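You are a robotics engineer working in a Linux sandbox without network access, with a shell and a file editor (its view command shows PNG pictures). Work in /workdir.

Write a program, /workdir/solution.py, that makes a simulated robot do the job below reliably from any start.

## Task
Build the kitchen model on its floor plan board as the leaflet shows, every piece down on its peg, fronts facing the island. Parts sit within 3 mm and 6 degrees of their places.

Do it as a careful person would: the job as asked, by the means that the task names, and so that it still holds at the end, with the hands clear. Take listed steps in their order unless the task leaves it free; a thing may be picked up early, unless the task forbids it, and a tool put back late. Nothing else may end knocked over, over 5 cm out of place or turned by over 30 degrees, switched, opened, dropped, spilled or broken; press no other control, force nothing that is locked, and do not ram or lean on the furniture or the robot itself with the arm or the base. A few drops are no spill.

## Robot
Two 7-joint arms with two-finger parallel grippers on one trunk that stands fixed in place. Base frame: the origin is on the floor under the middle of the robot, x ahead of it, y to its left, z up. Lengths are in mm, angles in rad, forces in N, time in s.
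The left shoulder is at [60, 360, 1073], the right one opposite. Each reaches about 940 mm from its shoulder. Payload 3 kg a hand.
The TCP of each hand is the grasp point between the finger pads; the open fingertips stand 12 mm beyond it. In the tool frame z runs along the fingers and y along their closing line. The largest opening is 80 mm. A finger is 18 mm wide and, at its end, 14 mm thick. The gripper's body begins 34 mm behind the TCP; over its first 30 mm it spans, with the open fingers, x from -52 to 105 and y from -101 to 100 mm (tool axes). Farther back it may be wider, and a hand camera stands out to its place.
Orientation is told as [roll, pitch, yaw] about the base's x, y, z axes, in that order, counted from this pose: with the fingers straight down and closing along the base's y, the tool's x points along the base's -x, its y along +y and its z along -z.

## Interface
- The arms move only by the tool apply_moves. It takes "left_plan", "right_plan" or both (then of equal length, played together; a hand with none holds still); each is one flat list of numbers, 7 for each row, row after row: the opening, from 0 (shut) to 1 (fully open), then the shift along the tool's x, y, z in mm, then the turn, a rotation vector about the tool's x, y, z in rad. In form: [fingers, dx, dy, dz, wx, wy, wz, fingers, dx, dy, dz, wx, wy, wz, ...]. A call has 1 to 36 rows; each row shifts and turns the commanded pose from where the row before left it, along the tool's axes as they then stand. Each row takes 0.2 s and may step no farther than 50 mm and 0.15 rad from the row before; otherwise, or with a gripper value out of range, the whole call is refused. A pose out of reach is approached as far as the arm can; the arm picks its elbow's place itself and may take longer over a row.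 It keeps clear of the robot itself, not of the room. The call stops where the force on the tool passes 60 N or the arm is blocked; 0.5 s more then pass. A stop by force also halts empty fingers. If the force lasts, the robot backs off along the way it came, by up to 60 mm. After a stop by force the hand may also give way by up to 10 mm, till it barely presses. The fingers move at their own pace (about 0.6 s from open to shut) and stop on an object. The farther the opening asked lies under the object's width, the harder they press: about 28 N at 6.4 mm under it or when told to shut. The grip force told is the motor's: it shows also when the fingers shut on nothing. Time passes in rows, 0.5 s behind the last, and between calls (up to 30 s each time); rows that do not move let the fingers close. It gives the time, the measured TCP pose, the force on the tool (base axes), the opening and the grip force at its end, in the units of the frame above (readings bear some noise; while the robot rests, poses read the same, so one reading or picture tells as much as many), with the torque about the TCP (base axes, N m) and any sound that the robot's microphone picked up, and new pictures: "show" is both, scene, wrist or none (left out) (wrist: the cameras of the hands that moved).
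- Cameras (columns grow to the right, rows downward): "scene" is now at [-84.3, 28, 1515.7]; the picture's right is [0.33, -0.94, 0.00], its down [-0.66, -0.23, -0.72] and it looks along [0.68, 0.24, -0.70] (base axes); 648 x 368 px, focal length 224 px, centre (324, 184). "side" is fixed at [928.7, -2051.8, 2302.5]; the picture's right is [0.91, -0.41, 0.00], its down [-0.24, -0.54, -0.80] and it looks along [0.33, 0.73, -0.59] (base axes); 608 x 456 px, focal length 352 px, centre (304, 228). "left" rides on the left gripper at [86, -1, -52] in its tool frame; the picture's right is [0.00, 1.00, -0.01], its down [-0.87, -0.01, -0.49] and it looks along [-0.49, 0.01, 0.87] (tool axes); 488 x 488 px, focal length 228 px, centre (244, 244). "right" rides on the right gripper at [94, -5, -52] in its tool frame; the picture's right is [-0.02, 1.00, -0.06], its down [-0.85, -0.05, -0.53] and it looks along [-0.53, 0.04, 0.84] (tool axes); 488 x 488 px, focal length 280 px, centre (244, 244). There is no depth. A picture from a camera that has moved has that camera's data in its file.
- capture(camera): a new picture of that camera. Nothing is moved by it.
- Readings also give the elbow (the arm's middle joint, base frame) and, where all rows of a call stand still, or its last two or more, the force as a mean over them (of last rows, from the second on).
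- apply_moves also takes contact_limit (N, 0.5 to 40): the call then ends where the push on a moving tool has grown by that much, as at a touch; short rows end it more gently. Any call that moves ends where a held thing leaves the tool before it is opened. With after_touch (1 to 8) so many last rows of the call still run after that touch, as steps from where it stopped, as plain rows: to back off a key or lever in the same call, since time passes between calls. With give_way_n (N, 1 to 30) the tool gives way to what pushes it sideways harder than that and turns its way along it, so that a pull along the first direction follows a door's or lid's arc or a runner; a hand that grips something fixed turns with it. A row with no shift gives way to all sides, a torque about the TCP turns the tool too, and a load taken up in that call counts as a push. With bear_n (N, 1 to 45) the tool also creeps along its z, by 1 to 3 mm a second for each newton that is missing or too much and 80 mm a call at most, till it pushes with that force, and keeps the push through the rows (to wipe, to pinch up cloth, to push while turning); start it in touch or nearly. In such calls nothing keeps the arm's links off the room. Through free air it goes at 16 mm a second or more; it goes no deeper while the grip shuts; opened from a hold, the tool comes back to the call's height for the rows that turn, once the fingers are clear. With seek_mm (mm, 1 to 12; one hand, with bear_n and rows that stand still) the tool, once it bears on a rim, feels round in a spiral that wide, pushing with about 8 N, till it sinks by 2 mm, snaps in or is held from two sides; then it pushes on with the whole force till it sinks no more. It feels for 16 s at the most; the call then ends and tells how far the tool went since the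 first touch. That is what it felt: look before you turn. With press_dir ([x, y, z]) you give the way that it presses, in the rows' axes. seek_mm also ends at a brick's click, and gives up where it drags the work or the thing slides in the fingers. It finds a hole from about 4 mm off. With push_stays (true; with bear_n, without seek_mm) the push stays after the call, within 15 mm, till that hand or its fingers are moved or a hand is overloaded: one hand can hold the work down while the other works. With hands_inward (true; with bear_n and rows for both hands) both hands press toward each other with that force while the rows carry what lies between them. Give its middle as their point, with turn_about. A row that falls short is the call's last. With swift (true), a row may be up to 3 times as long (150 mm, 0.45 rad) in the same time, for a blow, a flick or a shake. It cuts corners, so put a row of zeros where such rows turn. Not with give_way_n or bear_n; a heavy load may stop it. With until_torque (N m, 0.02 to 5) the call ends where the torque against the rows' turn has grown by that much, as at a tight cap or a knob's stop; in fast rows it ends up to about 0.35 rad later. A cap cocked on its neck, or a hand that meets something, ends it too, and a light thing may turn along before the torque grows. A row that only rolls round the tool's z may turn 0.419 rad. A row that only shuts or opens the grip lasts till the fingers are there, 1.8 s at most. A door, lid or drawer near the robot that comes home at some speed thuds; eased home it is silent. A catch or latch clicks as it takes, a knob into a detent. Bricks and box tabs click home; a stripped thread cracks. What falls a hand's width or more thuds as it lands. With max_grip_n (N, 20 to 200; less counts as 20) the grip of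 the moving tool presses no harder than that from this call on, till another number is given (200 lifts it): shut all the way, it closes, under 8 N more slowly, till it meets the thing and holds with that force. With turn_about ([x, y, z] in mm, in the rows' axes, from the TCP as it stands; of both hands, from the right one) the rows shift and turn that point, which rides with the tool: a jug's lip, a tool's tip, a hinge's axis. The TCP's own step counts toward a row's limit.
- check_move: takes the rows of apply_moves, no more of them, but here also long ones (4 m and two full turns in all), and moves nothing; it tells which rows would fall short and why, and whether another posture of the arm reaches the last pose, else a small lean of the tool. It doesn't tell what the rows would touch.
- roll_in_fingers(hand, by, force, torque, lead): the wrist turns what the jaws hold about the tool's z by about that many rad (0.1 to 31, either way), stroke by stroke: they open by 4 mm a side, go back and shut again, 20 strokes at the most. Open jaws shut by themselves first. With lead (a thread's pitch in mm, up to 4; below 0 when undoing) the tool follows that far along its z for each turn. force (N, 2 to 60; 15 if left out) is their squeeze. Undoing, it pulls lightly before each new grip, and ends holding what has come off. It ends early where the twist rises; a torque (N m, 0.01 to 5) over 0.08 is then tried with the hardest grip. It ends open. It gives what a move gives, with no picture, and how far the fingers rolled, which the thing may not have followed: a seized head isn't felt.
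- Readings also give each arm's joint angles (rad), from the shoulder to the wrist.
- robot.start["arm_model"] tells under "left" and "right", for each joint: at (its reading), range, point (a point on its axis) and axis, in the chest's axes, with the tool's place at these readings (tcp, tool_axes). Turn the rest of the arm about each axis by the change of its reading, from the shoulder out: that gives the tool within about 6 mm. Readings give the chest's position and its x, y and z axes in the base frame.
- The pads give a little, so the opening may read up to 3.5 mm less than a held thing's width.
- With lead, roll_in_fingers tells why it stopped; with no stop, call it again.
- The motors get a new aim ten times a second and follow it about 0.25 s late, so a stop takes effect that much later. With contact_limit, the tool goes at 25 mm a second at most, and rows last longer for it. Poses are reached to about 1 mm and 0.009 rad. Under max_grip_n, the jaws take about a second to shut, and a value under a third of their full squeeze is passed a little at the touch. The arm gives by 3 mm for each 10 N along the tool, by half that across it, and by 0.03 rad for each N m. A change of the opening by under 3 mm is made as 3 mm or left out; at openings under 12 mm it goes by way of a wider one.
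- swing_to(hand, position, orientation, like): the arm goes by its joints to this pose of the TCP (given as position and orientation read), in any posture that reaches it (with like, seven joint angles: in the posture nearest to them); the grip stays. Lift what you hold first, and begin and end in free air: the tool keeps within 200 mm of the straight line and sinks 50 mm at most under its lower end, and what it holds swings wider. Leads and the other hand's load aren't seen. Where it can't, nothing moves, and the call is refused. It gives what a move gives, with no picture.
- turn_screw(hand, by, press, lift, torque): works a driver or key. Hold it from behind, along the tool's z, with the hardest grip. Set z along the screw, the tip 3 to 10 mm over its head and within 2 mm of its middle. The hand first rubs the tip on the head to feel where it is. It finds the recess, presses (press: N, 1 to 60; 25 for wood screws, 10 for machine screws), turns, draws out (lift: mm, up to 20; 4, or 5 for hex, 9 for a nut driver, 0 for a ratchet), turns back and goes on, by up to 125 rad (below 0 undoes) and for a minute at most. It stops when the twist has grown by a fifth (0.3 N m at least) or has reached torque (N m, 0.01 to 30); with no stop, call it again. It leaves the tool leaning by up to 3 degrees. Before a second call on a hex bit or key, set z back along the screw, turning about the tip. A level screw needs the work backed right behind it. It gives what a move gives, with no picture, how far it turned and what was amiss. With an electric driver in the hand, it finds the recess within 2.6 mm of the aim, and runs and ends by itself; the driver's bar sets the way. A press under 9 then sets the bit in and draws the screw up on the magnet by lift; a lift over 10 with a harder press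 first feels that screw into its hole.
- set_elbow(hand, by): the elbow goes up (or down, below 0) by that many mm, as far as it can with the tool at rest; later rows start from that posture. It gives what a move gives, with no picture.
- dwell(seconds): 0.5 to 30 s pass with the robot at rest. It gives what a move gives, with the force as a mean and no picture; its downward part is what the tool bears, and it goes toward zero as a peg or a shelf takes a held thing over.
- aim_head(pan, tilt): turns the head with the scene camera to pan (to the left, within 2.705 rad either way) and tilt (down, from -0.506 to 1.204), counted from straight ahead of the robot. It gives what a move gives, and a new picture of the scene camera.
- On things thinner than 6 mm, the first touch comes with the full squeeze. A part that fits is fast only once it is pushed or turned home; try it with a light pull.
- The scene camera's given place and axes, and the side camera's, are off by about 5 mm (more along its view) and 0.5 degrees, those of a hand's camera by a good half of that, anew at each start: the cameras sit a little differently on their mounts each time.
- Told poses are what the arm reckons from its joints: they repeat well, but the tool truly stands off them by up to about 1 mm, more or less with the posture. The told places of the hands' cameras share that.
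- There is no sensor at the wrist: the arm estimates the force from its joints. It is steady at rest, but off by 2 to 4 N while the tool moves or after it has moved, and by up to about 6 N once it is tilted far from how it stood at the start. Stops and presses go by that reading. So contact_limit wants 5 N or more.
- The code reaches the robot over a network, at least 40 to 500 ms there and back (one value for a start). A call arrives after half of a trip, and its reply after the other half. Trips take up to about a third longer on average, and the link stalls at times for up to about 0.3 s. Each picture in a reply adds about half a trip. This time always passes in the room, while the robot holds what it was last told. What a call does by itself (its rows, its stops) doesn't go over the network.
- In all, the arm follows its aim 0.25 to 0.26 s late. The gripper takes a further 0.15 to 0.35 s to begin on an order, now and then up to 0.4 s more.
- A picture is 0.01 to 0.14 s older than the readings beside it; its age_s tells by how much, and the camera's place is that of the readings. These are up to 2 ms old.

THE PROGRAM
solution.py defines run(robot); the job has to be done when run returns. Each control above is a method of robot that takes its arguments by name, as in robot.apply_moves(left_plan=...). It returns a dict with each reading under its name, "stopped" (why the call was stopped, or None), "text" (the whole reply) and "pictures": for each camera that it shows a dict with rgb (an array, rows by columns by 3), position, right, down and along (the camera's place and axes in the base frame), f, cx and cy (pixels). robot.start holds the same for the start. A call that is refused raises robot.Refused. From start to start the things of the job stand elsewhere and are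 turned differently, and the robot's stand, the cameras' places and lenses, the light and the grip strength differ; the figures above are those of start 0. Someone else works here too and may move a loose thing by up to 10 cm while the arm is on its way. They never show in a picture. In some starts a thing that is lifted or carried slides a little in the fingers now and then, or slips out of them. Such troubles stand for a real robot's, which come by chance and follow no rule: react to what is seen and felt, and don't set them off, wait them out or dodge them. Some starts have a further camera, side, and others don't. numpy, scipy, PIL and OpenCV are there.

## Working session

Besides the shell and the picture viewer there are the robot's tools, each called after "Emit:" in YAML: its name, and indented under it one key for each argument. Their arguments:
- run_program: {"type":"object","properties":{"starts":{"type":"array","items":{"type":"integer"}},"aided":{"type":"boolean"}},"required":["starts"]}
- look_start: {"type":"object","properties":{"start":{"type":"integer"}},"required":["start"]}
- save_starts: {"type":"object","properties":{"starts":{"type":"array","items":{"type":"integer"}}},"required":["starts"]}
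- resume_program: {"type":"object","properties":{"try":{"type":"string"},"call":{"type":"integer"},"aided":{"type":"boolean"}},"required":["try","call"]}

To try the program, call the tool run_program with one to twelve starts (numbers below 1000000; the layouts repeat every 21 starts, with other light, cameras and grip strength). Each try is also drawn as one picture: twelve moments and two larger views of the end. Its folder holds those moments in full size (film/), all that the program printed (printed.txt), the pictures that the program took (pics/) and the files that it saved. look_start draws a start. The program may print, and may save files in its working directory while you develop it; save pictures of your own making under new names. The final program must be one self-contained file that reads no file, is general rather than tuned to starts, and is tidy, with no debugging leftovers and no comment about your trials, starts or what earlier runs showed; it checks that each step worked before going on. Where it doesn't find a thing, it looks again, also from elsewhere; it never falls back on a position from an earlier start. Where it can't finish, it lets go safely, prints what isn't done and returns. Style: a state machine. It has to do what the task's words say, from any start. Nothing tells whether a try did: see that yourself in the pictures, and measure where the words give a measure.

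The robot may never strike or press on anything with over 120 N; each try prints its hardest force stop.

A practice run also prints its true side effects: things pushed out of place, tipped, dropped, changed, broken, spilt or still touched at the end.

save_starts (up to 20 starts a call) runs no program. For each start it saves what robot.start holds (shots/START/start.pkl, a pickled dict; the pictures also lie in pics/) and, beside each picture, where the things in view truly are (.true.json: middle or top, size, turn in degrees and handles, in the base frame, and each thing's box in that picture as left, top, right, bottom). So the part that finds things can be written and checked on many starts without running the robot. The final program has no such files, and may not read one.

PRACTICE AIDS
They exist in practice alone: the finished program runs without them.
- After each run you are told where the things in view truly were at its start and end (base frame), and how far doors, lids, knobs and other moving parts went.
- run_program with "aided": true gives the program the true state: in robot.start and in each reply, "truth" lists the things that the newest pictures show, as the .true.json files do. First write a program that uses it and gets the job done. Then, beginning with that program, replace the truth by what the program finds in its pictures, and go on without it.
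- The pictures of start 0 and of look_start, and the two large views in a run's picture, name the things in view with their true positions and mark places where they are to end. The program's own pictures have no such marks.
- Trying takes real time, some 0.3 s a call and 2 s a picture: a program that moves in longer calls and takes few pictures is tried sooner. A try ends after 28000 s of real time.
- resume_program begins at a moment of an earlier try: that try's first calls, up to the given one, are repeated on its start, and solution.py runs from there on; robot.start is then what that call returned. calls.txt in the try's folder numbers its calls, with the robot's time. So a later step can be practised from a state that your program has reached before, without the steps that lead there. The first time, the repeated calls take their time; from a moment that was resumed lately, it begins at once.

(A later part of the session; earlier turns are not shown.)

```bash
cd /workdir/dev; cat src/20_edges.py; cat rl.py; cat ev.sh seg.sh sm.py
```

```text
# ---------------------------------------------------------------- pictures and edge fitting

class Shot:
    """A picture of a hand camera. `mount` is that camera's calibration, shared by all its shots."""

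    def __init__(self, picture, mount, tool, blockers):
        self.rgb, self.mount, self.tool, self.blockers = np.asarray(picture["rgb"]), mount, tool, blockers
        u, _, v = np.linalg.svd(np.array([picture["right"], picture["down"], picture["along"]], float).T)
        self.told = pose(picture["position"], u @ v)
        self.f, self.centre = picture["f"], np.array([picture["cx"] - 0.5, picture["cy"] - 0.5])
        self.white = np.percentile(self.rgb[::8, ::8], 60, axis=(0, 1))
        self._channels, self._likeness = {}, {}

    @property
    def camera(self):
        return self.told @ pose(self.mount[:3], rot(self.mount[3:6]))

    @property
    def eye(self):
        return self.camera[:3, 3]

    def unscreened(self):
        """The same shot, for looking at the hand itself."""
        shot = copy.copy(self)
        shot.blockers = Boxes()
        return shot

    def project(self, points, camera=None):
        local = apply(inv(self.camera if camera is None else camera), points)
        return self.centre + self.f * local[..., :2] / np.maximum(local[..., 2:], 1e-3)

    def rays(self, pixels):
        local = (np.asarray(pixels, float) - self.centre) / self.f
        return np.concatenate([local, np.ones_like(local[..., :1])], -1) @ self.camera[:3, :3].T

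    def on_plane(self, pixels, height):
        rays = self.rays(pixels)
        return self.eye + rays * (height - self.eye[2]) / np.minimum(rays[..., 2:], -1e-3)

    def frames(self, pixels, border=3):
        return np.all((pixels > border) & (pixels < np.array(self.rgb.shape[1::-1]) - 1 - border), -1)

    def sees(self, points, blockers=Boxes(), border=3):
        seen = self.frames(self.project(points), border)
        seen[seen] = ~(self.blockers + blockers).hide(self.eye, points[seen])
        return seen

    def channel(self, name, pixels):
        """The colour, brightness, woodiness or redness at these pixels."""
        if name == "colour":
            return np.float32(sample(self.rgb, pixels))
        step = np.float32(0.01 if name == "grey" else 0.0002)
        if name not in self._channels:
            r, g, b = cv2.split(cv2.GaussianBlur(self.rgb / np.float32(self.white), (0, 0), 0.6))
            image = self.rgb.mean(2) if name == "grey" else (r - b) / (r + b + 0.2) if name == "wood" else r - g
            self._channels[name] = np.int16(image / step)
        return step * sample(self._channels[name], pixels)

    def balance(self, table, blockers):
        """Takes the table's colour in this picture for white."""
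        x, y = np.array(TABLE_SIZE) / 2
        pixels = np.mgrid[4:self.rgb.shape[1]:8, 4:self.rgb.shape[0]:8].reshape(2, -1).T
        points = self.on_plane(pixels, table[2, 3])
        seen = np.all(np.abs(apply(inv(table), points)[:, :2]) < [x, y], 1) & self.sees(points, blockers)
        if seen.sum() > 100:
            self.white = np.percentile(self.rgb[pixels[seen, 1], pixels[seen, 0]], 62, axis=0)
            self._channels, self._likeness = {}, {}
        return self

    def likeness(self, tone, pixels):
        """How much these pixels look like a surface of that tone, from 0 to 1."""
        if tone not in self._likeness:
            r, g, b = cv2.split(cv2.GaussianBlur(np.float32(self.rgb / self.white), (0, 0), 0.7))
            grey, red = (r + g + b) / 3, ramp((r - g) / (r + g + 0.2), 0.2, 0.3)
            if tone == "stone":
                image = speckle(grey)
            elif tone == "near stone":
                image = np.maximum(speckle(grey), cv2.resize(speckle(cv2.pyrDown(grey)), grey.shape[::-1]))
            elif tone == "wood":
                image = ramp((r - b) / (r + b + 0.2), 0.08, 0.16) * ramp(r, 0.3, 0.45) * (1 - red)
            elif tone == "red":
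                image = red
            elif tone == "blue":
                image = ramp((b - r) / (r + b + 0.2), 0.1, 0.22)
            else:
                image = ramp(grey, 0.65, 0.42) if tone == "dark" else ramp(grey, 0.35, 0.55)
            self._likeness[tone] = np.uint8(255 * image + 0.5)
        return sample(self._likeness[tone], pixels) / np.float32(255)

    def free_of(self, boxes):
        """A mask of the pixels that show neither the hand nor one of the boxes."""
        mask = np.pad(np.ones(np.array(self.rgb.shape[:2]) - 6, np.uint8), 3)
        corners = (self.blockers + boxes).corners()
        ahead = apply(inv(self.camera), corners)[..., 2].max(1) > 5
        for outline in np.clip(self.project(corners[ahead]), -2e4, 2e4):
            cv2.fillConvexPoly(mask, cv2.convexHull(np.int32(np.round(outline))), 0)
        return mask


def sample(image, pixels):
    """Bilinear values of an image at an array of pixels."""
    flat = np.clip(pixels, -9, 9999).reshape(-1, 2).astype(np.float32)
    padded = np.concatenate([flat, np.zeros((512 - len(flat) % 512, 2), np.float32)]).reshape(-1, 512, 2)
    values = cv2.remap(image, padded, None, cv2.INTER_LINEAR, borderMode=cv2.BORDER_REPLICATE)
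    return values.reshape((-1,) + image.shape[2:])[:len(flat)].reshape(pixels.shape[:-1] + image.shape[2:])


def speckle(grey):
    """How speckled a picture is at each pixel, from 0 to 1."""
    grain = np.sqrt(np.abs(cv2.cornerMinEigenVal(np.log(grey + 0.25), 5)))
    return ramp(cv2.GaussianBlur(grain, (0, 0), 1.5), 0.018, 0.04)


def edge_response(shot, tone, pixels, normals, offsets):
    """How much the picture looks like the edge of that tone at each offset along the outward normals.

    The offsets step by half a pixel. A response over 1 is a clear edge.
    """
    wide = np.concatenate([offsets[0] + np.arange(-4, 0) / 2, offsets, offsets[-1] + np.arange(1, 5) / 2])
    sideways = (np.arange(-4, 5.0) if tone == "stone" else np.arange(-1, 2.0))[:, None, None, None] * (normals[:, None, ::-1] * [1, -1])
    name = {"dark": "grey", "line": "grey", "wood": "wood", "red": "red"}.get(tone, "colour")
    lines = shot.channel(name, pixels[:, None] + wide[:, None] * normals[:, None] + sideways)
    if tone == "stone":
        busy = np.linalg.norm(lines[:, :, 2:] - lines[:, :, :-2], axis=3).mean(0)
        return (busy[:, 3:-3] - 1.5 * busy[:, 6:]) / (0.04 * lines.mean((0, 2, 3))[:, None] + 2)
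    profile = lines.mean(0)
    step = profile[:, 5:-3] - profile[:, 3:-5]
    if tone == "line":
        sides = np.minimum(profile[:, 7:-1], profile[:, 1:-7]) * 0.5 + (profile[:, 7:-1] + profile[:, 1:-7]) * 0.25
        return (sides - profile[:, 4:-4]) / (0.06 * profile.mean(1, keepdims=True) + 2)
    if tone == "dark":
        inside = ndimage.uniform_filter1d(profile[:, :-8], 3, axis=1)
        return step / (0.08 * profile.max(1, keepdims=True) + 4) * (inside < 0.72 * profile[:, 8:] + 0.1 * step)
    if name == "colour":
        return np.linalg.norm(step, axis=2) / (0.04 * profile.mean((1, 2))[:, None] + 4)
    return -step / 0.035


def find_edges(shot, tone, pixels, normals, reach):
    """Offsets along the normals of the best edges within reach, and which were found at all."""
    offsets = np.arange(-np.ceil(reach * 2) - 1, np.ceil(reach * 2) + 2) / 2
    response = edge_response(shot, tone, pixels, normals, offsets)
    before, here, after = response[:, :-2], response[:, 1:-1], response[:, 2:]
    peaks = (here >= before) & (here > after) & (here > 1)
    merit = peaks * np.sqrt(np.abs(here)) * np.exp(-0.5 * (offsets[1:-1] / reach) ** 2)
    best = np.arange(len(pixels)), merit.argmax(1)
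    bend = np.minimum(before[best] - 2 * here[best] + after[best], -1e-6)
    return offsets[1:-1][best[1]] + np.clip(0.25 * (before[best] - after[best]) / bend, -0.25, 0.25), peaks[best]


def outline_in(shot, shape, T, blockers):
    """The shape's visible edge samples in a shot: own points, tones, pixels and outward normals."""
    eye = apply(inv(T), shot.eye)
    points, tangents, inwards, tones = shape.outline(eye)
    world = apply(T, points)
    seen = shot.sees(world, blockers, 4)
    seen[seen] = ~shape.cores.hide(eye, points[seen])
    points, tones, world = points[seen], tones[seen], world[seen]
    pixels, ahead, inside = shot.project(
        np.array([world, world + tangents[seen] @ T[:3, :3].T, world + inwards[seen] @ T[:3, :3].T]))
    normals = unit((ahead - pixels)[:, ::-1] * [1, -1])
    normals[np.sum(normals * (inside - pixels), 1) > 0] *= -1
    return points, tones, pixels, normals


class Match:
    """The edges of a shape that were found in one shot."""

    def __init__(self, shot, shape, T, blockers, reach):
        points, tones, pixels, normals = outline_in(shot, shape, T, blockers)
        offsets, found = np.zeros(len(points)), np.zeros(len(points), bool)
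        for tone in set(tones):
            pick = tones == tone
            offsets[pick], found[pick] = find_edges(shot, tone, pixels[pick], normals[pick], reach)
        self.shot, self.expected = shot, len(points)
        self.points, self.normals, self.offsets = points[found], normals[found], offsets[found]
        self.targets = np.sum(pixels * normals, 1)[found] + self.offsets
        self.unseen = tones[~found], (pixels + 3 * normals)[~found]

    def due(self, lenient):
        """How many edges ought to show. Leniently, none is due before a background of its own tone."""
        tones, beyond = self.unseen
        return self.expected - sum(np.sum(self.shot.likeness(tone, beyond[tones == tone]) > 0.5)
                                   for tone in ("dark", "stone") if lenient and tone in tones)

    def errors(self, T, camera=None):
        return np.sum(self.shot.project(apply(T, self.points), camera) * self.normals, 1) - self.targets


def robust_solve(errors, x, spread, width, rounds=3):
    """Gauss-Newton with a redescending loss of that width (px) and a prior of that spread around zero."""
    free = np.flatnonzero(spread)
    x = np.array(x, float)
    now = errors(x)
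    slopes = np.array([(errors(x + 1e-3 * spread[i] * np.eye(len(x))[i]) - now) / 1e-3 for i in free]).T
    for _ in range(rounds):
        weights = 2.0 / (1 + (now / width) ** 2) ** 2
        normal = slopes.T @ (slopes * weights[:, None]) + np.eye(len(free))
        step = -np.linalg.solve(normal, slopes.T @ (weights * now) + x[free] / spread[free])
        x[free] += step * spread[free]
        now = now + slopes @ step
    return x


def agreement(shots, shape, T, blockers=Boxes(), slack=1.2, lenient=False):
    """The share of a shape's visible edges that the shots show at that pose, and how many are visible."""
    matches = [Match(shot, shape, T, blockers, slack) for shot in shots]
    expected = sum(m.due(lenient) for m in matches)
    return sum(np.sum(np.abs(m.offsets) < slack) for m in matches) / max(expected, 1), expected


def skin_likeness(shots, shape, T, blockers):
    """How far the shape's visible faces have their tones at that pose, from 0 to 1."""
    values = [[0.5]]
    for shot in shots:
        eye = apply(inv(T), shot.eye)
        points, normals = shape.skin[:, 0], shape.skin[:, 1]
        world = apply(T, points)
        seen = (np.sum(unit(eye - points) * normals, 1) > 0.25) & shot.sees(world, blockers)
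        seen[seen] = ~shape.cores.hide(eye, points[seen])
        for tone in set(shape.skin_tones[seen]):
            near = tone == "stone" and np.linalg.norm(eye - shape.middle) < 0.65 * shot.f
            values.append(shot.likeness("near stone" if near else tone, shot.project(world[seen & (shape.skin_tones == tone)])))
    return np.concatenate(values).mean()


def front_likeness(shots, shape, T, blockers):
    """The correlation of the shape's front with the shots, and how well that front is in view (0 to 1)."""
    if shape.marks is None:
        return 0.0, 0.0
    points, normal, light = shape.marks
    world, total, weights = apply(T, points), 0.0, 1e-6
    for shot in shots:
        ray = shot.eye - world.mean(0)
        facing = unit(ray) @ T[:3, :3] @ normal
        if facing > 0.2:
            seen = shot.sees(world, blockers)
            if min(seen[light > 0].mean(), seen[light == 0].mean()) > 0.45:
                grey = shot.channel("grey", shot.project(world[seen])) / shot.white.mean()
                weight = (facing * shot.f / np.linalg.norm(ray)) ** 2
                total += weight * np.cov(grey, light[seen])[0, 1] / (np.hypot(grey.std(), 0.02) * light[seen].std())
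                weights += weight
    return total / weights, min(1.0, weights / 0.15)


def front_missing(shots, shape, T, blockers):
    """Whether the shots have a good view of where the front should be, and don't show it."""
    likeness, in_view = front_likeness(shots, shape, T, blockers)
    return in_view > 0.8 and likeness < 0.12


def merit_of(shots, shape, T, blockers, lenient=False):
    """How well the shots show the shape at that pose: about 1 at best, under 0.3 where it isn't."""
    matches = [Match(shot, shape, T, blockers, 2.0) for shot in shots]
    edges = sum(np.exp(-0.5 * m.offsets ** 2).sum() for m in matches) / (sum(m.due(lenient) for m in matches) + 8)
    likeness, in_view = front_likeness(shots, shape, T, blockers)
    return edges * ramp(skin_likeness(shots, shape, T, blockers), 0.3, 0.85) * (
        1 + 0.7 * in_view * (min(likeness, 0.8) - 0.5))


def fit_pose(shots, shape, T, blockers, spread, reaches=(6, 3, 1.5), frame=None):
    """Moves a shape onto its edges in the shots.

    spread tells how far it may be off: three shifts along and three turns about the axes of the
    frame, which else stands upright in the shape's middle. What has no spread is held.
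    """
    frame = pose(apply(T, shape.middle)) if frame is None else frame
    own = inv(frame) @ T

    def moved(x):
        return frame @ pose(x[:3], rot(x[3:])) @ own

    x = np.zeros(6)
    for reach in reaches:
        matches = [m for m in (Match(shot, shape, moved(x), blockers, reach) for shot in shots) if len(m.points)]
        if not matches:
            break
        cameras = [m.shot.camera for m in matches]

        def errors(x):
            placed = moved(x)
            return np.concatenate([m.errors(placed, camera) for m, camera in zip(matches, cameras)])

        x = robust_solve(errors, x, np.array(spread, float), max(0.5 * reach, 0.7))
    return moved(x)


def share_in_view(shot, shape, T, blockers):
    """The share of a shape's outline that nothing hides from the shot."""
    return len(outline_in(shot, shape, T, blockers)[0]) / max(1, len(shape.outline(apply(inv(T), shot.eye))[0]))


def slack_of(shot, point, distance=2.5):
    """That distance at the point, in pixels."""
    return distance * shot.f / np.linalg.norm(shot.eye - point)
"""load a run's shots"""
from lib import *
import pickle,glob
from PIL import Image
from mos import mos
class Run:
    def __init__(s,name):
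        s.d=sorted(glob.glob('/workdir/runs/'+name))[-1];f=open(s.d+'/shots.pkl','rb');s.start=pickle.load(f);s.m={}
        try:
            while 1: m=pickle.load(f);s.m[m['n']]=m
        except (EOFError,pickle.UnpicklingError): pass
        fs=sorted((f for f in glob.glob(s.d+'/pics/*.png') if not f.split('/')[-1].startswith('000_')),key=lambda f:int(f.split('/')[-1].split('_')[0]));s.f=dict(zip(s.m,fs[2:]))
    def scene(s,n):
        m=s.m[n]['scene'];S=Scene(m['table'],m['poses']['board'],m['scale']);S.table=m['table'];S.leaflet=m['leaflet'];S.poses=dict(m['poses']);S.seated=list(m['seated']);return S
    def pic(s,n):
        m=s.m[n];T=m['told']
        return dict(rgb=np.array(Image.open(s.f[n]).convert('RGB')),position=T[:3,3],right=T[:3,0],down=T[:3,1],along=T[:3,2],f=m['f'],cx=m['centre'][0]+.5,cy=m['centre'][1]+.5)
    def shot(s,n):
        m=s.m[n];b=Boxes();b.__dict__.update(m['blockers']);sh=Shot(s.pic(n),m['mount'],m['tool'],b);sh.n=n
        if m['scene']: S=s.scene(n);sh.balance(S.table,S.screens()+S.boxes('board')[:1])
        return sh
    def ns(s,a=0,b=1e9): return [n for n in s.m if a<=n<=b]
    def shots(s,a,b): return [s.shot(n) for n in s.ns(a,b)]
    def truth(s,n): return {TRUE_NAMES.get(t['name'],t['name']):t for t in s.m[n]['truth']}
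    def capture(s,camera):
        n=[n for n in s.m if s.m[n]['cam']==camera][0];p=s.pic(n)
        R=Rotation.from_euler("xyz",s.start[camera+"_orientation"]).as_matrix()@FINGERS_DOWN
        T=pose(s.start[camera+'_position'],R)@inv(s.m[n]['tool']);p['position']=apply(T,p['position'])
        for k in('right','down','along'):p[k]=T[:3,:3]@p[k]
        return dict(pictures={camera:p})
    def arms(s): return [Arm(s,h) for h in HANDS]
def over(shot,items,c=None,half=None,size=360,S=None):
    """items: (shape,T,colour); crop round c"""
    if c is None: p=shot.centre;r=244
    else: p=shot.project(np.array(c,float));r=half*shot.f/apply(inv(shot.camera),c)[2]
    k=size/2/r;M=np.array([[k,0,size/2-k*p[0]],[0,k,size/2-k*p[1]]])
    im=cv2.warpAffine(shot.rgb,M,(size,size),flags=cv2.INTER_CUBIC)
    for shape,T,col,*bl in items:
        for q in outline_in(shot,shape,T,bl[0] if bl else Boxes())[2]: cv2.circle(im,tuple(np.int32(np.round((q-p)*k+size/2)).tolist()),1,col,-1)
    im=im[::-1,::-1].copy();cv2.putText(im,str(getattr(shot,'n','')),(3,14),0,.5,(255,255,0));return im
def show(R,ns,name=None,half=60,size=360,cols=4,draw=True,c=None):
    ims=[]
    for n in ns:
        S=R.scene(n);sh=R.shot(n)
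        it=[(S.kit[k],T,(0,255,0) if k==name else (0,160,255),S.screens(k)) for k,T in S.poses.items() if draw and (k==name or draw==2)]
        ims.append(over(sh,it,c if c is not None else S.middle(name) if name in S.poses else None,half,size))
    mos(ims,'/tmp/o.png',cols,1)
def recal(R):
    """replace the mounts by the present calibration"""
    import lib
    shots=[R.shot(n) for n in R.ns()[4:16]];S=R.scene(R.ns()[5]);M={h:np.zeros(6) for h in HANDS}
    for s in shots: s.mount=M[R.m[s.n]['cam']]
    B,sc=fit_board(shots,S.board,S.scale,(8,6,4));B,sc=fit_board(shots,B,sc,CALIBRATION_REACHES,list(M.values()))
    for m in R.m.values(): m['mount']=M[m['cam']]
    return B,sc
#!/bin/sh
# key events of a run: ev.sh RUN [maxlines]
grep "TROUBLE\|CRASH\|^move\|closed\|^slid\|TRUE moved\|^tried\|^doubt\|^released\|^found" ../runs/$1/log.txt | sed 's/(stopped in row.*hand): /(/; s/; the commanded.*//; s/\.0\b//g; s/  */ /g' | cut -c1-${3:-165} | head -${2:-40}
#!/bin/sh
# seg.sh run t0 t1 : log between times
awk -v a=$2 -v b=$3 '/^==/{split($3,x,"=");t=x[2]+0} t>=a&&t<=b' /workdir/runs/$1/log.txt | grep -v -e '^swing' -e '^\[\] ' | sed 's/  */ /g; s/stopped in row.*changed by as much.*/TOUCH/; s/\[ /[/g; s/ \]/]/g' | cut -c1-${4:-170}
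"""compact summary of a run's log: one line per move"""
import sys,re,glob
def nums(s): return [float(x) for x in re.findall(r'-?\d+\.?\d*(?:e-?\d+)?',s)]
def summary(d,lo=0,hi=1e9):
    t=0;cur='';out=[];pic=0;st=''
    def flush():
        nonlocal cur
        if cur and lo<=t<=hi: out.append(cur)
        cur=''
    for l in open(d+'/log.txt'):
        l=l.rstrip()
        if l.startswith('=='):
            st=l.split()[1];t=nums(l)[0]
            if st in('SEARCH','INSPECT','FINISH','TIP_UP'): flush();cur=f'{t:.0f} {st}'
        elif l.startswith('  pic'): pic=int(l.split()[1])
        elif l.startswith('move '):
            flush();m=re.match(r'move (.*) (left|right) tool',l);cur=f"{t:.0f} #{pic} {m[1]} {m[2][0].upper()}{'' if 'True' in l else '>tbl'}";name=m[1]
        elif l.startswith('tried'): v=nums(l[l.index('['):]);cur+=f' ({v[0]:.1f},{v[1]:.1f}:{v[3]:.1f})'
        elif l.startswith('TROUBLE'): cur+=f' !!#{pic} '+re.sub(r'the commanded.*|the (left|right) arm |stopped in row','',l[8:])[:110]
        elif l.startswith('doubt'): cur+=f' ?#{pic} '+l[6:]
        elif l.startswith('slid'): cur+=f' ~#{pic}'+re.sub(r' +',' ',l[4:])
        elif l.startswith('found'): cur+=' '+re.sub(r"'",'',l if len(l)<150 else l[l.index('unsure'):])
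        elif l.startswith('look'): cur+=' L'+l.split()[2]
        elif l.startswith('  ERR'):
            v=nums(l[l.index('['):]);n=l[6:l.index('[')-1]
            if max(map(abs,v[:3]))>1.6 or abs(v[3])>3 or abs(v[4]-v[5])>3: cur+=f' E#{pic}[{n[:4]} {v[0]} {v[1]} {v[2]} y{v[3]:.0f} t{v[4]:.0f}/{v[5]:.0f}]'
        elif l.startswith('  TRUE moved'):
            n=l[13:l.index('[')-1];v=nums(l[l.index('['):])
            if not cur or n not in cur.split('(')[0][:32] or st in('REACH','GRASP','SEARCH'): cur+=f' MOVED#{pic}[{n} {v[3]-v[0]:.0f} {v[4]-v[1]:.0f} {v[5]-v[2]:.0f} y{v[7]-v[6]:.0f} t{v[8]:.0f}]'
    flush();return out
if __name__=='__main__':
    for d in sorted(glob.glob('/workdir/runs/'+sys.argv[1])):
        print('#####',d[14:]);print('\n'.join(x[:int(sys.argv[4]) if len(sys.argv)>4 else 330] for x in summary(d,*map(float,sys.argv[2:4]))))
```

```bash
cd /workdir/dev; cat src/10_shapes.py src/15_model.py; cat src/01_dev.py
```

```text
# ---------------------------------------------------------------- shapes

def rectangle(width, depth, x=0.0, y=0.0):
    return np.array([[-1, -1], [1, -1], [1, 1], [-1, 1]]) * [width / 2, depth / 2] + [x, y]


def circle(radius, x=0.0, y=0.0, sides=16):
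    angles = np.arange(sides) * 2 * np.pi / sides
    return radius * np.stack([np.cos(angles), np.sin(angles)], 1) + [x, y]


def lifted(polygon, height):
    return np.column_stack([polygon, np.full(len(polygon), float(height))])


def spread_over(corners, step):
    """Points spread over a flat convex face."""
    if len(corners) > 4:
        middle = corners.mean(0)
        return np.concatenate([[middle], 0.7 * corners[::2] + 0.3 * middle, 0.4 * corners[1::2] + 0.6 * middle])
    a, b, c, d = corners
    across, upward = (max(1, round(np.linalg.norm(side) / step)) for side in (b - a, d - a))
    return np.array([(1 - v) * (a + u * (b - a)) + v * (d + u * (c - d))
                     for u in (np.arange(across) + 0.5) / across for v in (np.arange(upward) + 0.5) / upward])


class Shape:
    """A rigid thing: edges, skin and marks to find it by, and boxes to keep clear of."""

    def __init__(self, spacing=3.0):
        self.spacing = spacing
        self.boxes, self.cores = Boxes(), Boxes()
        self.samples = np.zeros((0, 6, 3))      # point, tangent, two face normals, two ways into those faces
        self.tones = np.zeros(0, "U5")
        self.skin, self.skin_tones = np.zeros((0, 2, 3)), np.zeros(0, "U5")     # point and normal
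        self.marks = None                       # points of a printed face, its normal, and which points are light
        self.key = None                         # the box and tone of its most telling part
        self.hull = np.zeros((0, 3))

    @property
    def middle(self):
        return (self.hull.min(0) + self.hull.max(0)) / 2

    @property
    def size(self):
        return np.ptp(self.hull, axis=0)

    def scaled(self, factor):
        other = copy.copy(self)
        other.boxes, other.cores, other.hull = self.boxes.scaled(factor), self.cores.scaled(factor), self.hull * factor
        other.samples, other.skin = self.samples.copy(), self.skin.copy()
        other.samples[:, 0] *= factor
        other.skin[:, 0] *= factor
        other.marks = self.marks and (self.marks[0] * factor, *self.marks[1:])
        other.key = self.key and (self.key[0].scaled(factor), self.key[1])
        return other

    def bearing(self, parts):
        """A shape that also has the edges of these parts (shape, pose)."""
        whole = copy.copy(self)
        for shape, T in parts:
            samples = shape.samples @ T[:3, :3].T
            samples[:, 0] += T[:3, 3]
            whole.samples, whole.tones = np.concatenate([whole.samples, samples]), np.concatenate([whole.tones, shape.tones])
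            whole.cores += shape.cores.at(T)
        return whole

    def resting(self, R, position):
        """The pose with that orientation whose lowest point is at the position's height, its middle above it."""
        offset = R @ self.middle
        offset[2] = (self.hull @ R[2]).min()
        return pose(position - offset, R)

    def edge(self, a, b, faces, tone):
        """Adds an edge between two faces (normal, middle); a face with a zero normal never counts."""
        faces = sorted(faces, key=lambda face: not face[0].any())
        count = max(1, int(round(np.linalg.norm(b - a) / self.spacing)))
        tangent = unit(b - a)
        ways = [unit(middle - a - tangent * (tangent @ (middle - a))) for _, middle in faces]
        rows = [[a + (b - a) * (i + 0.5) / count, tangent, faces[0][0], faces[1][0], *ways] for i in range(count)]
        self.samples = np.concatenate([self.samples, rows])
        self.tones = np.concatenate([self.tones, [tone] * count])

    def cover(self, points, normal, tone):
        self.skin = np.concatenate([self.skin, [[point, normal] for point in points]])
        self.skin_tones = np.concatenate([self.skin_tones, [tone] * len(points)])

    def uncover(self, which):
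        self.skin, self.skin_tones = self.skin[~which], self.skin_tones[~which]

    def prism(self, polygon, z0, z1, tone=None, joined=(0, 0, 0), upper=None):
        """Adds an upright convex prism. Its face towards `joined` lies against a part of another tone."""
        low, high = lifted(polygon, z0), lifted(polygon if upper is None else upper, z1)
        (x0, y0, _), (x1, y1, _) = np.minimum(low, high).min(0), np.maximum(low, high).max(0)
        box = Boxes.spanning((x0, x1, y0, y1, z0, z1))
        self.boxes += box
        self.hull = np.concatenate([self.hull, low, high])
        inner = np.minimum(np.ptp(low, axis=0), np.ptp(high, axis=0)) / 2 * (1 if len(low) == 4 else 0.7)
        self.cores += Boxes(box.centres, box.axes, [inner[0] - 0.3, inner[1] - 0.3, (z1 - z0) / 2 - 0.1])
        if not tone:
            return self
        quads = np.stack([low, np.roll(low, -1, 0), np.roll(high, -1, 0), high], 1)
        faces = []
        for corners in (*quads, low[::-1], high):
            normal = unit(np.cross(corners[1] - corners[0], corners[-1] - corners[0]))
            shown = normal @ joined < 0.9
            faces.append((normal * shown, corners.mean(0)))
            if shown and tone != "steel":
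                self.cover(spread_over(corners, 3 * self.spacing), normal, tone)
        for i, (a, b, c, d) in enumerate(quads):
            self.edge(a, b, (faces[i], faces[-2]), tone)
            self.edge(d, c, (faces[i], faces[-1]), tone)
            self.edge(a, d, (faces[i], faces[(i - 1) % len(quads)]), tone)
        if tone not in ("plain", "steel") and self.key is None:
            self.key = box, tone
        return self

    def printed(self, polygon, height, tone="line"):
        """Adds the rim of a patch, or a thin dark line around it, on a level face."""
        ring = lifted(polygon, height)
        for a, b in zip(ring, np.roll(ring, -1, 0)):
            self.edge(a, b, ((UP, ring.mean(0)), (0 * UP, ring.mean(0))), tone)
        if tone != "line" and len(ring) == 4:
            self.cover(0.5 * ring + 0.5 * ring.mean(0), UP, tone)
        return self

    def fronted(self, patches, top):
        """Adds a front's pattern. Each patch (x, width, z0, z1) turns dark to light, or light to dark again."""
        half = self.size[0] / 2 - 2
        x, z = (v.ravel() for v in np.meshgrid(np.arange(-half, half + 0.1, 1.0), np.arange(3, top - 2, 1.0)))
        light = sum((np.abs(x - at) <= width / 2) & (z >= z0) & (z <= z1) for at, width, z0, z1 in patches) % 2
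        self.marks = np.column_stack([x, np.full(len(x), self.hull[:, 1].min()), z]), np.array([0, -1.0, 0]), light
        self.uncover(np.linalg.norm(self.skin[:, None, 0] - self.marks[0][light > 0], axis=2).min(1) < 2)
        return self

    def outline(self, eye):
        """Samples with exactly one of their faces turned to the eye: points, tangents, inward ways, tones."""
        facing = np.einsum("nfi,ni->nf", self.samples[:, 2:4], unit(eye - self.samples[:, 0]))
        first = facing[:, 0] > 0
        bare = ~self.samples[:, 3].any(1)
        pick = (first != (facing[:, 1] > 0)) & ~(bare & (facing[:, 0] < 0.1))
        rows = self.samples[pick]
        return rows[:, 0], rows[:, 1], np.where(first[pick, None], rows[:, 4], rows[:, 5]), self.tones[pick]


def hand_boxes(gap):
    """The gripper in its tool frame, without the camera: two fingertips, two finger roots, then the body."""
    half = gap / 2
    fingers = [(-9, 9, side * half, side * (half + 14.5), -8, 12) for side in (-1, 1)]
    roots = [(-11, 11, side * (half + 7), side * (half + 27), -34, -8) for side in (-1, 1)]
    return Boxes.spanning(*fingers, *roots, (-22, 22, -104, 103, -65, -34), (-30, 30, -106, 103, -125, -65),
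                          (-53, -22, -16, 16, -82, -45), (-44, 44, -44, 44, -310, -105), (-72, 0, -76, 76, -158, -112))


def pads_shape():
    """The dark pads of the fully open fingers, in the tool frame."""
    shape = Shape(1.5)
    for side in (-1, 1):
        shape.prism(rectangle(16.3, 8.9, 0, 44.25 * side), -5.1, 10.6, "dark", upper=rectangle(16.3, 10.5, 0, 45.03 * side))
    return shape


def hand_screen(gap):
    """What the gripper hides from its own camera."""
    return hand_boxes(gap)[:5].grown(2.5)


# ---------------------------------------------------------------- the kit, at its nominal size
# A piece's frame stands on its underside: x along its width, its front towards -y.
# The board's frame has x along the back row and y towards that row.

BOARD_SIZE, BOARD_TOP = (270, 210), 12.0
PEG_INSET, PEG_HEIGHT, PIN_RADIUS = 11.2, 6.5, 2.7
DEPTH, LOW, TALL = 30.0, 46.0, 108.0
TABLE_SIZE, USUAL_HEIGHT = (606, 958), 740.0

CABINETS = {    # width, height, then x, y and turn on the board
    "corner": (32, LOW, -106, 68.5, 0), "narrow cabinet": (38, LOW, -70, 68.5, 0),
    "drawers": (26, LOW, -37, 68.5, 0), "dishwasher": (29, LOW, -107, 38, np.pi / 2),
    "sink": (44, LOW, -107, 0.5, np.pi / 2), "wide cabinet": (54, LOW, -107, -49.5, np.pi / 2),
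    "microwave": (30, TALL, -8, 68.5, 0), "fridge": (52, TALL, 34, 68.5, 0),
    "oven": (35, TALL, 78.5, 68.5, 0), "pantry": (25, TALL, 109.5, 68.5, 0)}
SEATS = {name: pose((x, y, BOARD_TOP), rot_z(turn)) for name, (_, _, x, y, turn) in CABINETS.items()}
SEATS.update({"wall": pose((-73, 92.5, BOARD_TOP)), "island": pose((12, -15.5, BOARD_TOP)),
              "slab": pose((12, -19, BOARD_TOP + 37)), "hob": pose((12, -4.5, BOARD_TOP + 47.5)),
              "bowl": pose((12, -31.7, BOARD_TOP + 47.5)),
              "left stool": pose((-9, -71.5, BOARD_TOP)), "right stool": pose((33, -71.5, BOARD_TOP))})
FOOTPRINTS = {name: (sizes[0], DEPTH) for name, sizes in CABINETS.items()}
FOOTPRINTS.update({"wall": (98, 16), "island": (76, 44)})
STOOLS = ("left stool", "right stool")
ORDER = ("corner", "narrow cabinet", "drawers", "dishwasher", "sink", "wide cabinet", "wall", "microwave", "fridge",
         "oven", "pantry", "island", "slab", "bowl", "hob", *STOOLS)
PIECES = (*ORDER, "rest")
CARRIERS = {"slab": "island", "bowl": "slab", "hob": "slab"}
FAMILIES = (ORDER[7:11], ("wall",), ("island",), ORDER[:6], ("slab",), ("hob",), ("bowl",), STOOLS, ("rest",))
FRONTS = {      # handles and panels: x, width, lower and upper end
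    "narrow cabinet": [(-3.5, 2, 25, 38), (3.5, 2, 25, 38)], "sink": [(-3.5, 2, 25, 38), (3.5, 2, 25, 38)],
    "drawers": [(0, 13, 35, 37), (0, 13, 22, 24), (0, 13, 10, 12)], "dishwasher": [(0, 27, 4.5, 36)],
    "wide cabinet": [(-13, 2, 25, 38), (5, 2, 25, 38), (23, 2, 25, 38)], "pantry": [(8, 2, 42, 64)],
    "microwave": [(0, 27, 55, 79), (-2.8, 16, 60.5, 74), (9, 4, 60.5, 74)],
    "oven": [(0, 32, 16.5, 81), (0, 22, 51, 66), (0, 22, 23, 37.5)],
    "fridge": [(0, 48, 91, 104), (0, 2, 5, 90.5), (-3.5, 2, 43, 64), (3.5, 2, 43, 64)]}


def peg_outline(name, inset):
    width, depth = FOOTPRINTS[name]
    return apply(SEATS[name], lifted(rectangle(width - inset, depth - inset), 0))[:, :2]


def board_shape():
    shape = Shape(4.0).prism(rectangle(*BOARD_SIZE), 0, BOARD_TOP)
    for name in FOOTPRINTS:
        shape.printed(peg_outline(name, 0.5), BOARD_TOP)
        shape.prism(peg_outline(name, PEG_INSET), BOARD_TOP, BOARD_TOP + (15 if name == "wall" else 5.4), "wood")
    for name in STOOLS:
        shape.printed(circle(9.7, *SEATS[name][:2, 3]), BOARD_TOP)
        shape.prism(circle(PIN_RADIUS, *SEATS[name][:2, 3], sides=8), BOARD_TOP, BOARD_TOP + 5, "wood")
    return shape


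def cabinet_shape(name):
    width, height = CABINETS[name][:2]
    outline = rectangle(width, DEPTH)
    if height == TALL:
        shape, top = Shape().prism(outline, 0, TALL, "dark"), TALL
    else:
        top = LOW - 3.5
        shape = Shape().prism(outline, 0, top, "dark", UP).prism(outline, top, LOW, "stone", -UP)
    if name == "sink":
        shape.uncover(shape.skin[:, 1, 2] > 0.9)
    return shape.fronted(FRONTS[name], top) if name in FRONTS else shape


def island_shape():
    shape = Shape().prism(rectangle(76, 44), 0, 43, "dark")
    rims = [span for side in (-1, 1) for span in ((27.5 * side, 38 * side, -22, 22, 36, 43),
                                                  (-38, 38, 13.8 * side, 22 * side, 36, 43))]
    shape.boxes = Boxes.spanning((-38, 38, -22, 22, 0, 36.5), *rims)
    return shape


def slab_shape():
    x = np.linspace(-41, 41, 7)
    plate = np.concatenate([np.column_stack([x, -28.5 + 7 * (x / 41) ** 2]),
                            [[41.1, 3], [41, 28.5], [14, 28.6], [-14, 28.6], [-41, 28.5], [-41.1, 3]]])
    return (Shape(2.0).prism(rectangle(54, 26, 0, 3.5), 0, 6).prism(plate, 6, 10.5, "stone")
            .prism(rectangle(35, 12, 0, 14.5), 10.5, 15, "wood").prism(circle(2.5, 0, -12.7, 8), 10.5, 15, "wood"))


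def hob_shape():
    shape = Shape(2.5).prism(rectangle(49.4, 23.5), 0, 9, "steel").printed(rectangle(11.6, 18.3), 9, "dark")
    for x, y in itertools.product((-15, 15), (-5, 5)):
        shape.printed(circle(4.7, x, y, 8), 9, "dark")
    shape.key = shape.boxes, "stone"
    return shape


SHAPES = {name: cabinet_shape(name) for name in CABINETS}
SHAPES.update({
    "wall": Shape(4.0).prism(rectangle(98, 16), 0, TALL, "plain").prism(rectangle(98, 14, 0, -15), 68, TALL, "dark",
                                                                        (0, 1, 0)),
    "island": island_shape(), "slab": slab_shape(), "hob": hob_shape(),
    "bowl": Shape().prism(circle(7.9), 5.8, 14.9, "blue", -UP, circle(8.8)).prism(circle(7.4), 0, 5.8, "blue", UP),
    "rest": Shape(4.0).prism(rectangle(104, 52), 0, 8.5, "wood").prism(rectangle(90, 6), 8.5, 27)})
SHAPES.update(dict.fromkeys(STOOLS, Shape().prism(circle(10), 0, 1.6, "steel", UP)
                            .prism(circle(10), 1.6, 8, "steel", -UP, circle(5)).prism(circle(2.4, sides=8), 8, 29, "steel")
                            .prism(circle(9.9), 29.2, 37.4, "red")))
BOARD, PADS = board_shape(), pads_shape()
TABLE = Shape(12.0).prism(rectangle(*TABLE_SIZE), -1, 0, "plain")
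LEAFLET_PLACE = pose((70, -35, 0))
LEAFLET = Boxes.spanning((0, 160, -440, 0, 0, 325)).at(pose(R=rot([0, 0.52, 0])))
WALL_GAP = 29.0             # between the table's left edge and the room's wall
BACKSTOP = TABLE_SIZE[1] / 2 + WALL_GAP
ROOM = Boxes.spanning(      # round the table: the room's wall, and the things on the other tables
    (-1500, 1500, 478, 700, -700, 1500), (-200, 900, -900, -560, -40, 320), (303, 900, -900, 480, -40, 320))


def kit_at(scale):
    """The shapes of a kit of that size; the wall's wooden rest isn't part of the model."""
    return {name: shape if name == "rest" else shape.scaled(scale) for name, shape in {**SHAPES, "board": BOARD}.items()}


def earlier(name):
    return PIECES[:PIECES.index(name)]


def peg_height(name):
    return 16.0 if name == "wall" else PEG_HEIGHT


def turns_alike(name):
    """In how many turns about its upright axis a piece looks and fits the same."""
    return 24 if name in ("bowl", *STOOLS) else 2 if name in ("corner", "island", "hob", "rest") else 1


def standing_turns(name):
    """The ways a piece can be set down and picked up again, upright first."""
    rolls = {"wall": (0, 180, -90), "slab": (0, 180), "bowl": (0, 80, 180), "rest": (0,)}.get(
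        name, (0, 90, 180) if turns_alike(name) > 1 else (0, 90, -90, 180))
    sideways = () if turns_alike(name) > 2 or name in ("slab", "rest", "hob") else (90, -90)[:3 - turns_alike(name)]
    return [rot([np.radians(a), 0, 0]) for a in rolls] + [rot([0, np.radians(a), 0]) for a in sideways]
import sys, time, pickle  #DEV
np.set_printoptions(precision=2, suppress=True, linewidth=200)  #DEV
CAP = 2700; LOG = [sys.stdout]; SPY = [None]  #DEV
def log(*a):  #DEV
    print(*[np.round(x, 3) if isinstance(x, (float, np.floating)) or (isinstance(x, tuple) and x and isinstance(x[0], float)) else x for x in a], file=LOG[0], flush=True)  #DEV
def six(T):  #DEV
    return np.concatenate([T[:3, 3], np.degrees(rotvec(T[:3, :3]))])  #DEV
TRUE_NAMES={"corner block":"corner","narrow cabinet block":"narrow cabinet","drawer block":"drawers","dishwasher block":"dishwasher","sink block":"sink","wide cabinet block":"wide cabinet","microwave block":"microwave","fridge block":"fridge","oven block":"oven","pantry block":"pantry","cupboard wall block":"wall","island block":"island","model island slab":"slab","hob block":"hob","model bowl piece":"bowl","model stool piece":"stool","peg rest":"rest","floor plan board":"board"}  #DEV
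class Spy:  #DEV
    def __init__(s, r): s.r = r; s.T = {}; s.now = []; s.n = 0; s.file = open('shots.pkl', 'wb'); s.note(r.start); pickle.dump({k: v for k, v in r.start.items() if k != 'pictures'}, s.file)  #DEV
    def note(s, rep):  #DEV
        if rep.get('pictures'): s.now = rep.get('truth', [])  #DEV
        for t in rep.get('truth', []) if rep.get('pictures') else []:  #DEV
            n = TRUE_NAMES.get(t['name'])  #DEV
            if n and n != 'stool':  #DEV
                o = s.T.get(n); s.T[n] = t  #DEV
                if o and (np.linalg.norm(np.subtract(o['centre'], t['centre'])) > 2.5 or abs(o['tilt'] - t['tilt']) > 3): log('  TRUE moved', n, o['centre'], '->', t['centre'], o['yaw'], '->', t['yaw'], 'tilt', t['tilt'])  #DEV
    def __getattr__(s, k):  #DEV
        v = getattr(s.r, k)  #DEV
        if k in ('start', 'Refused'): return v  #DEV
        def f(**kw):  #DEV
            s.n += 1; rep = v(**kw); s.note(rep); s.cam = kw.get('camera'); return rep  #DEV
        return f  #DEV
def spy(robot):  #DEV
    LOG[0] = open('log.txt', 'w'); SPY[0] = Spy(robot); return SPY[0]  #DEV
def record(scene, shot):  #DEV
    s = SPY[0]  #DEV
    if s: log('  pic', s.n, s.cam); pickle.dump(dict(n=s.n, cam=s.cam, told=shot.told, f=shot.f, centre=shot.centre, mount=shot.mount.copy(), tool=shot.tool, blockers=shot.blockers.__dict__, truth=s.now, scene=scene and dict(table=scene.table, scale=scene.scale, leaflet=scene.leaflet, poses=dict(scene.poses), seated=list(scene.seated))), s.file); s.file.flush()  #DEV
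def compare(scene, names):  #DEV
    s = SPY[0]  #DEV
    for n in names if s else ():  #DEV
        ts = [t for t in s.now if TRUE_NAMES.get(t['name']) == 'stool'] if n in STOOLS else [s.T[n]] if n in s.T else []  #DEV
        if ts and n in scene.poses:  #DEV
            c = scene.middle(n); t = min(ts, key=lambda t: np.linalg.norm(c - t['centre'])); m = turns_alike(n)  #DEV
            log('  ERR' if t in s.now else '  err(old)', n, (c - t['centre']).round(1), 'yaw', round(np.degrees(wrap((yaw_of(scene.poses[n]) - np.radians(t['yaw'])) * m) / m) * (m < 3), 1), 'tilt', round(np.degrees(np.arccos(min(1, scene.poses[n][2, 2]))), 1), t['tilt'])  #DEV
def report():  #DEV
    import resource; log('cpu', time.process_time(), resource.getrusage(0).ru_maxrss // 1024)  #DEV
```

```bash
cd /workdir/dev; python3 sm.py 020_start50 0 700 400; python3 sm.py 020_start49 0 1500 400
```

```text
##### 020_start50
 L6 L6
99 SEARCH L23 unsure [] missing []
224 #134 corner L (0.6,-0.1:0.4) E#157[corn -9.2 10.8 -5.3 y2 t0/15]
300 SEARCH L6 found [] unsure [] missing []
326 #176 narrow cabinet R !!#192 CARRY was stopped ( 5 (right hand): the force on the tool changed by as much as was asked; 
384 #203 narrow cabinet L !!#219 CARRY was stopped ( 5 (left hand): the force on the tool changed by as much as was asked; 
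436 #230 narrow cabinet L !!#244 CARRY was stopped ( 4 (left hand): the force on the tool changed by as much as was asked; 
480 #258 narrow cabinet L !!#271 CARRY was stopped ( 5 (left hand): the force on the tool changed by as much as was asked; 
518 #282 narrow cabinet L>tbl ?#300 corner 0.145
550 SEARCH L6 found [] unsure [] missing []
577 #319 narrow cabinet L !!#331 CARRY was stopped ( 4 (left hand): the force on the tool changed by as much as was asked; 
618 #342 narrow cabinet R !!#360 CARRY was stopped ( 5 (right hand): the force on the tool changed by as much as was asked; 
##### 020_start49
 L6 L6
84 SEARCH L23 unsure [sink] missing [] L3 found [corner, narrow cabinet, drawers, dishwasher, sink, wide cabinet] unsure [] missing []
263 #150 corner R (0.2,-0.5:0.1)
316 #174 narrow cabinet L>tbl ?#180 rest 0.356
329 SEARCH L7 found [] unsure [] missing []
356 #201 narrow cabinet L>tbl
389 #219 narrow cabinet L (0.1,-0.1:5.5) MOVED#235[corner 0 0 5 y0 t1] E#240[narr -1.7 -0.5 -0.6 y0 t0/0] (-1.7,0.0:4.5) (-0.9,1.2:4.5) (-0.7,-1.6:6.7) MOVED#250[corner 0 2 -2 y1 t3] (-1.9,1.6:8.7) E#263[narr -1.7 0.1 -0.2 y0 t0/1] (0.5,2.0:6.7) E#268[narr -1.7 -0.1 -0.3 y0 t0/1] (-2.5,-0.4:9.4) !!#268 SEAT the narrow cabinet doesn't go down on its peg !!#268 CARRY was stopped ( 4 (left hand): the
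465 SEARCH MOVED#268[corner -19 -4 0 y-3 t15] MOVED#268[narrow cabinet -17 9 -2 y0 t29] L7 found [] unsure [] missing [narrow cabinet] L24 found [] unsure [] missing [narrow cabinet] L24 found [] unsure [] missing [narrow cabinet] L24 found [narrow cabinet] unsure [narrow cabinet] missing [] E#529[narr 2.0 7.1 -6.2 y-89 t0/29]
830 #529 narrow cabinet L>tbl E#534[narr 2.3 7.5 -6.2 y-88 t0/29] !!#534 GRASP was stopped ( 3 (left hand): the force on the tool changed by as much as was asked; 
870 SEARCH L7 found [] unsure [] missing [narrow cabinet] L24 found [] unsure [] missing [narrow cabinet] L24 found [narrow cabinet] unsure [narrow cabinet] missing [] L3 found [] unsure [] missing [narrow cabinet] !!#727 CHOOSE the narrow cabinet isn't to be seen
```

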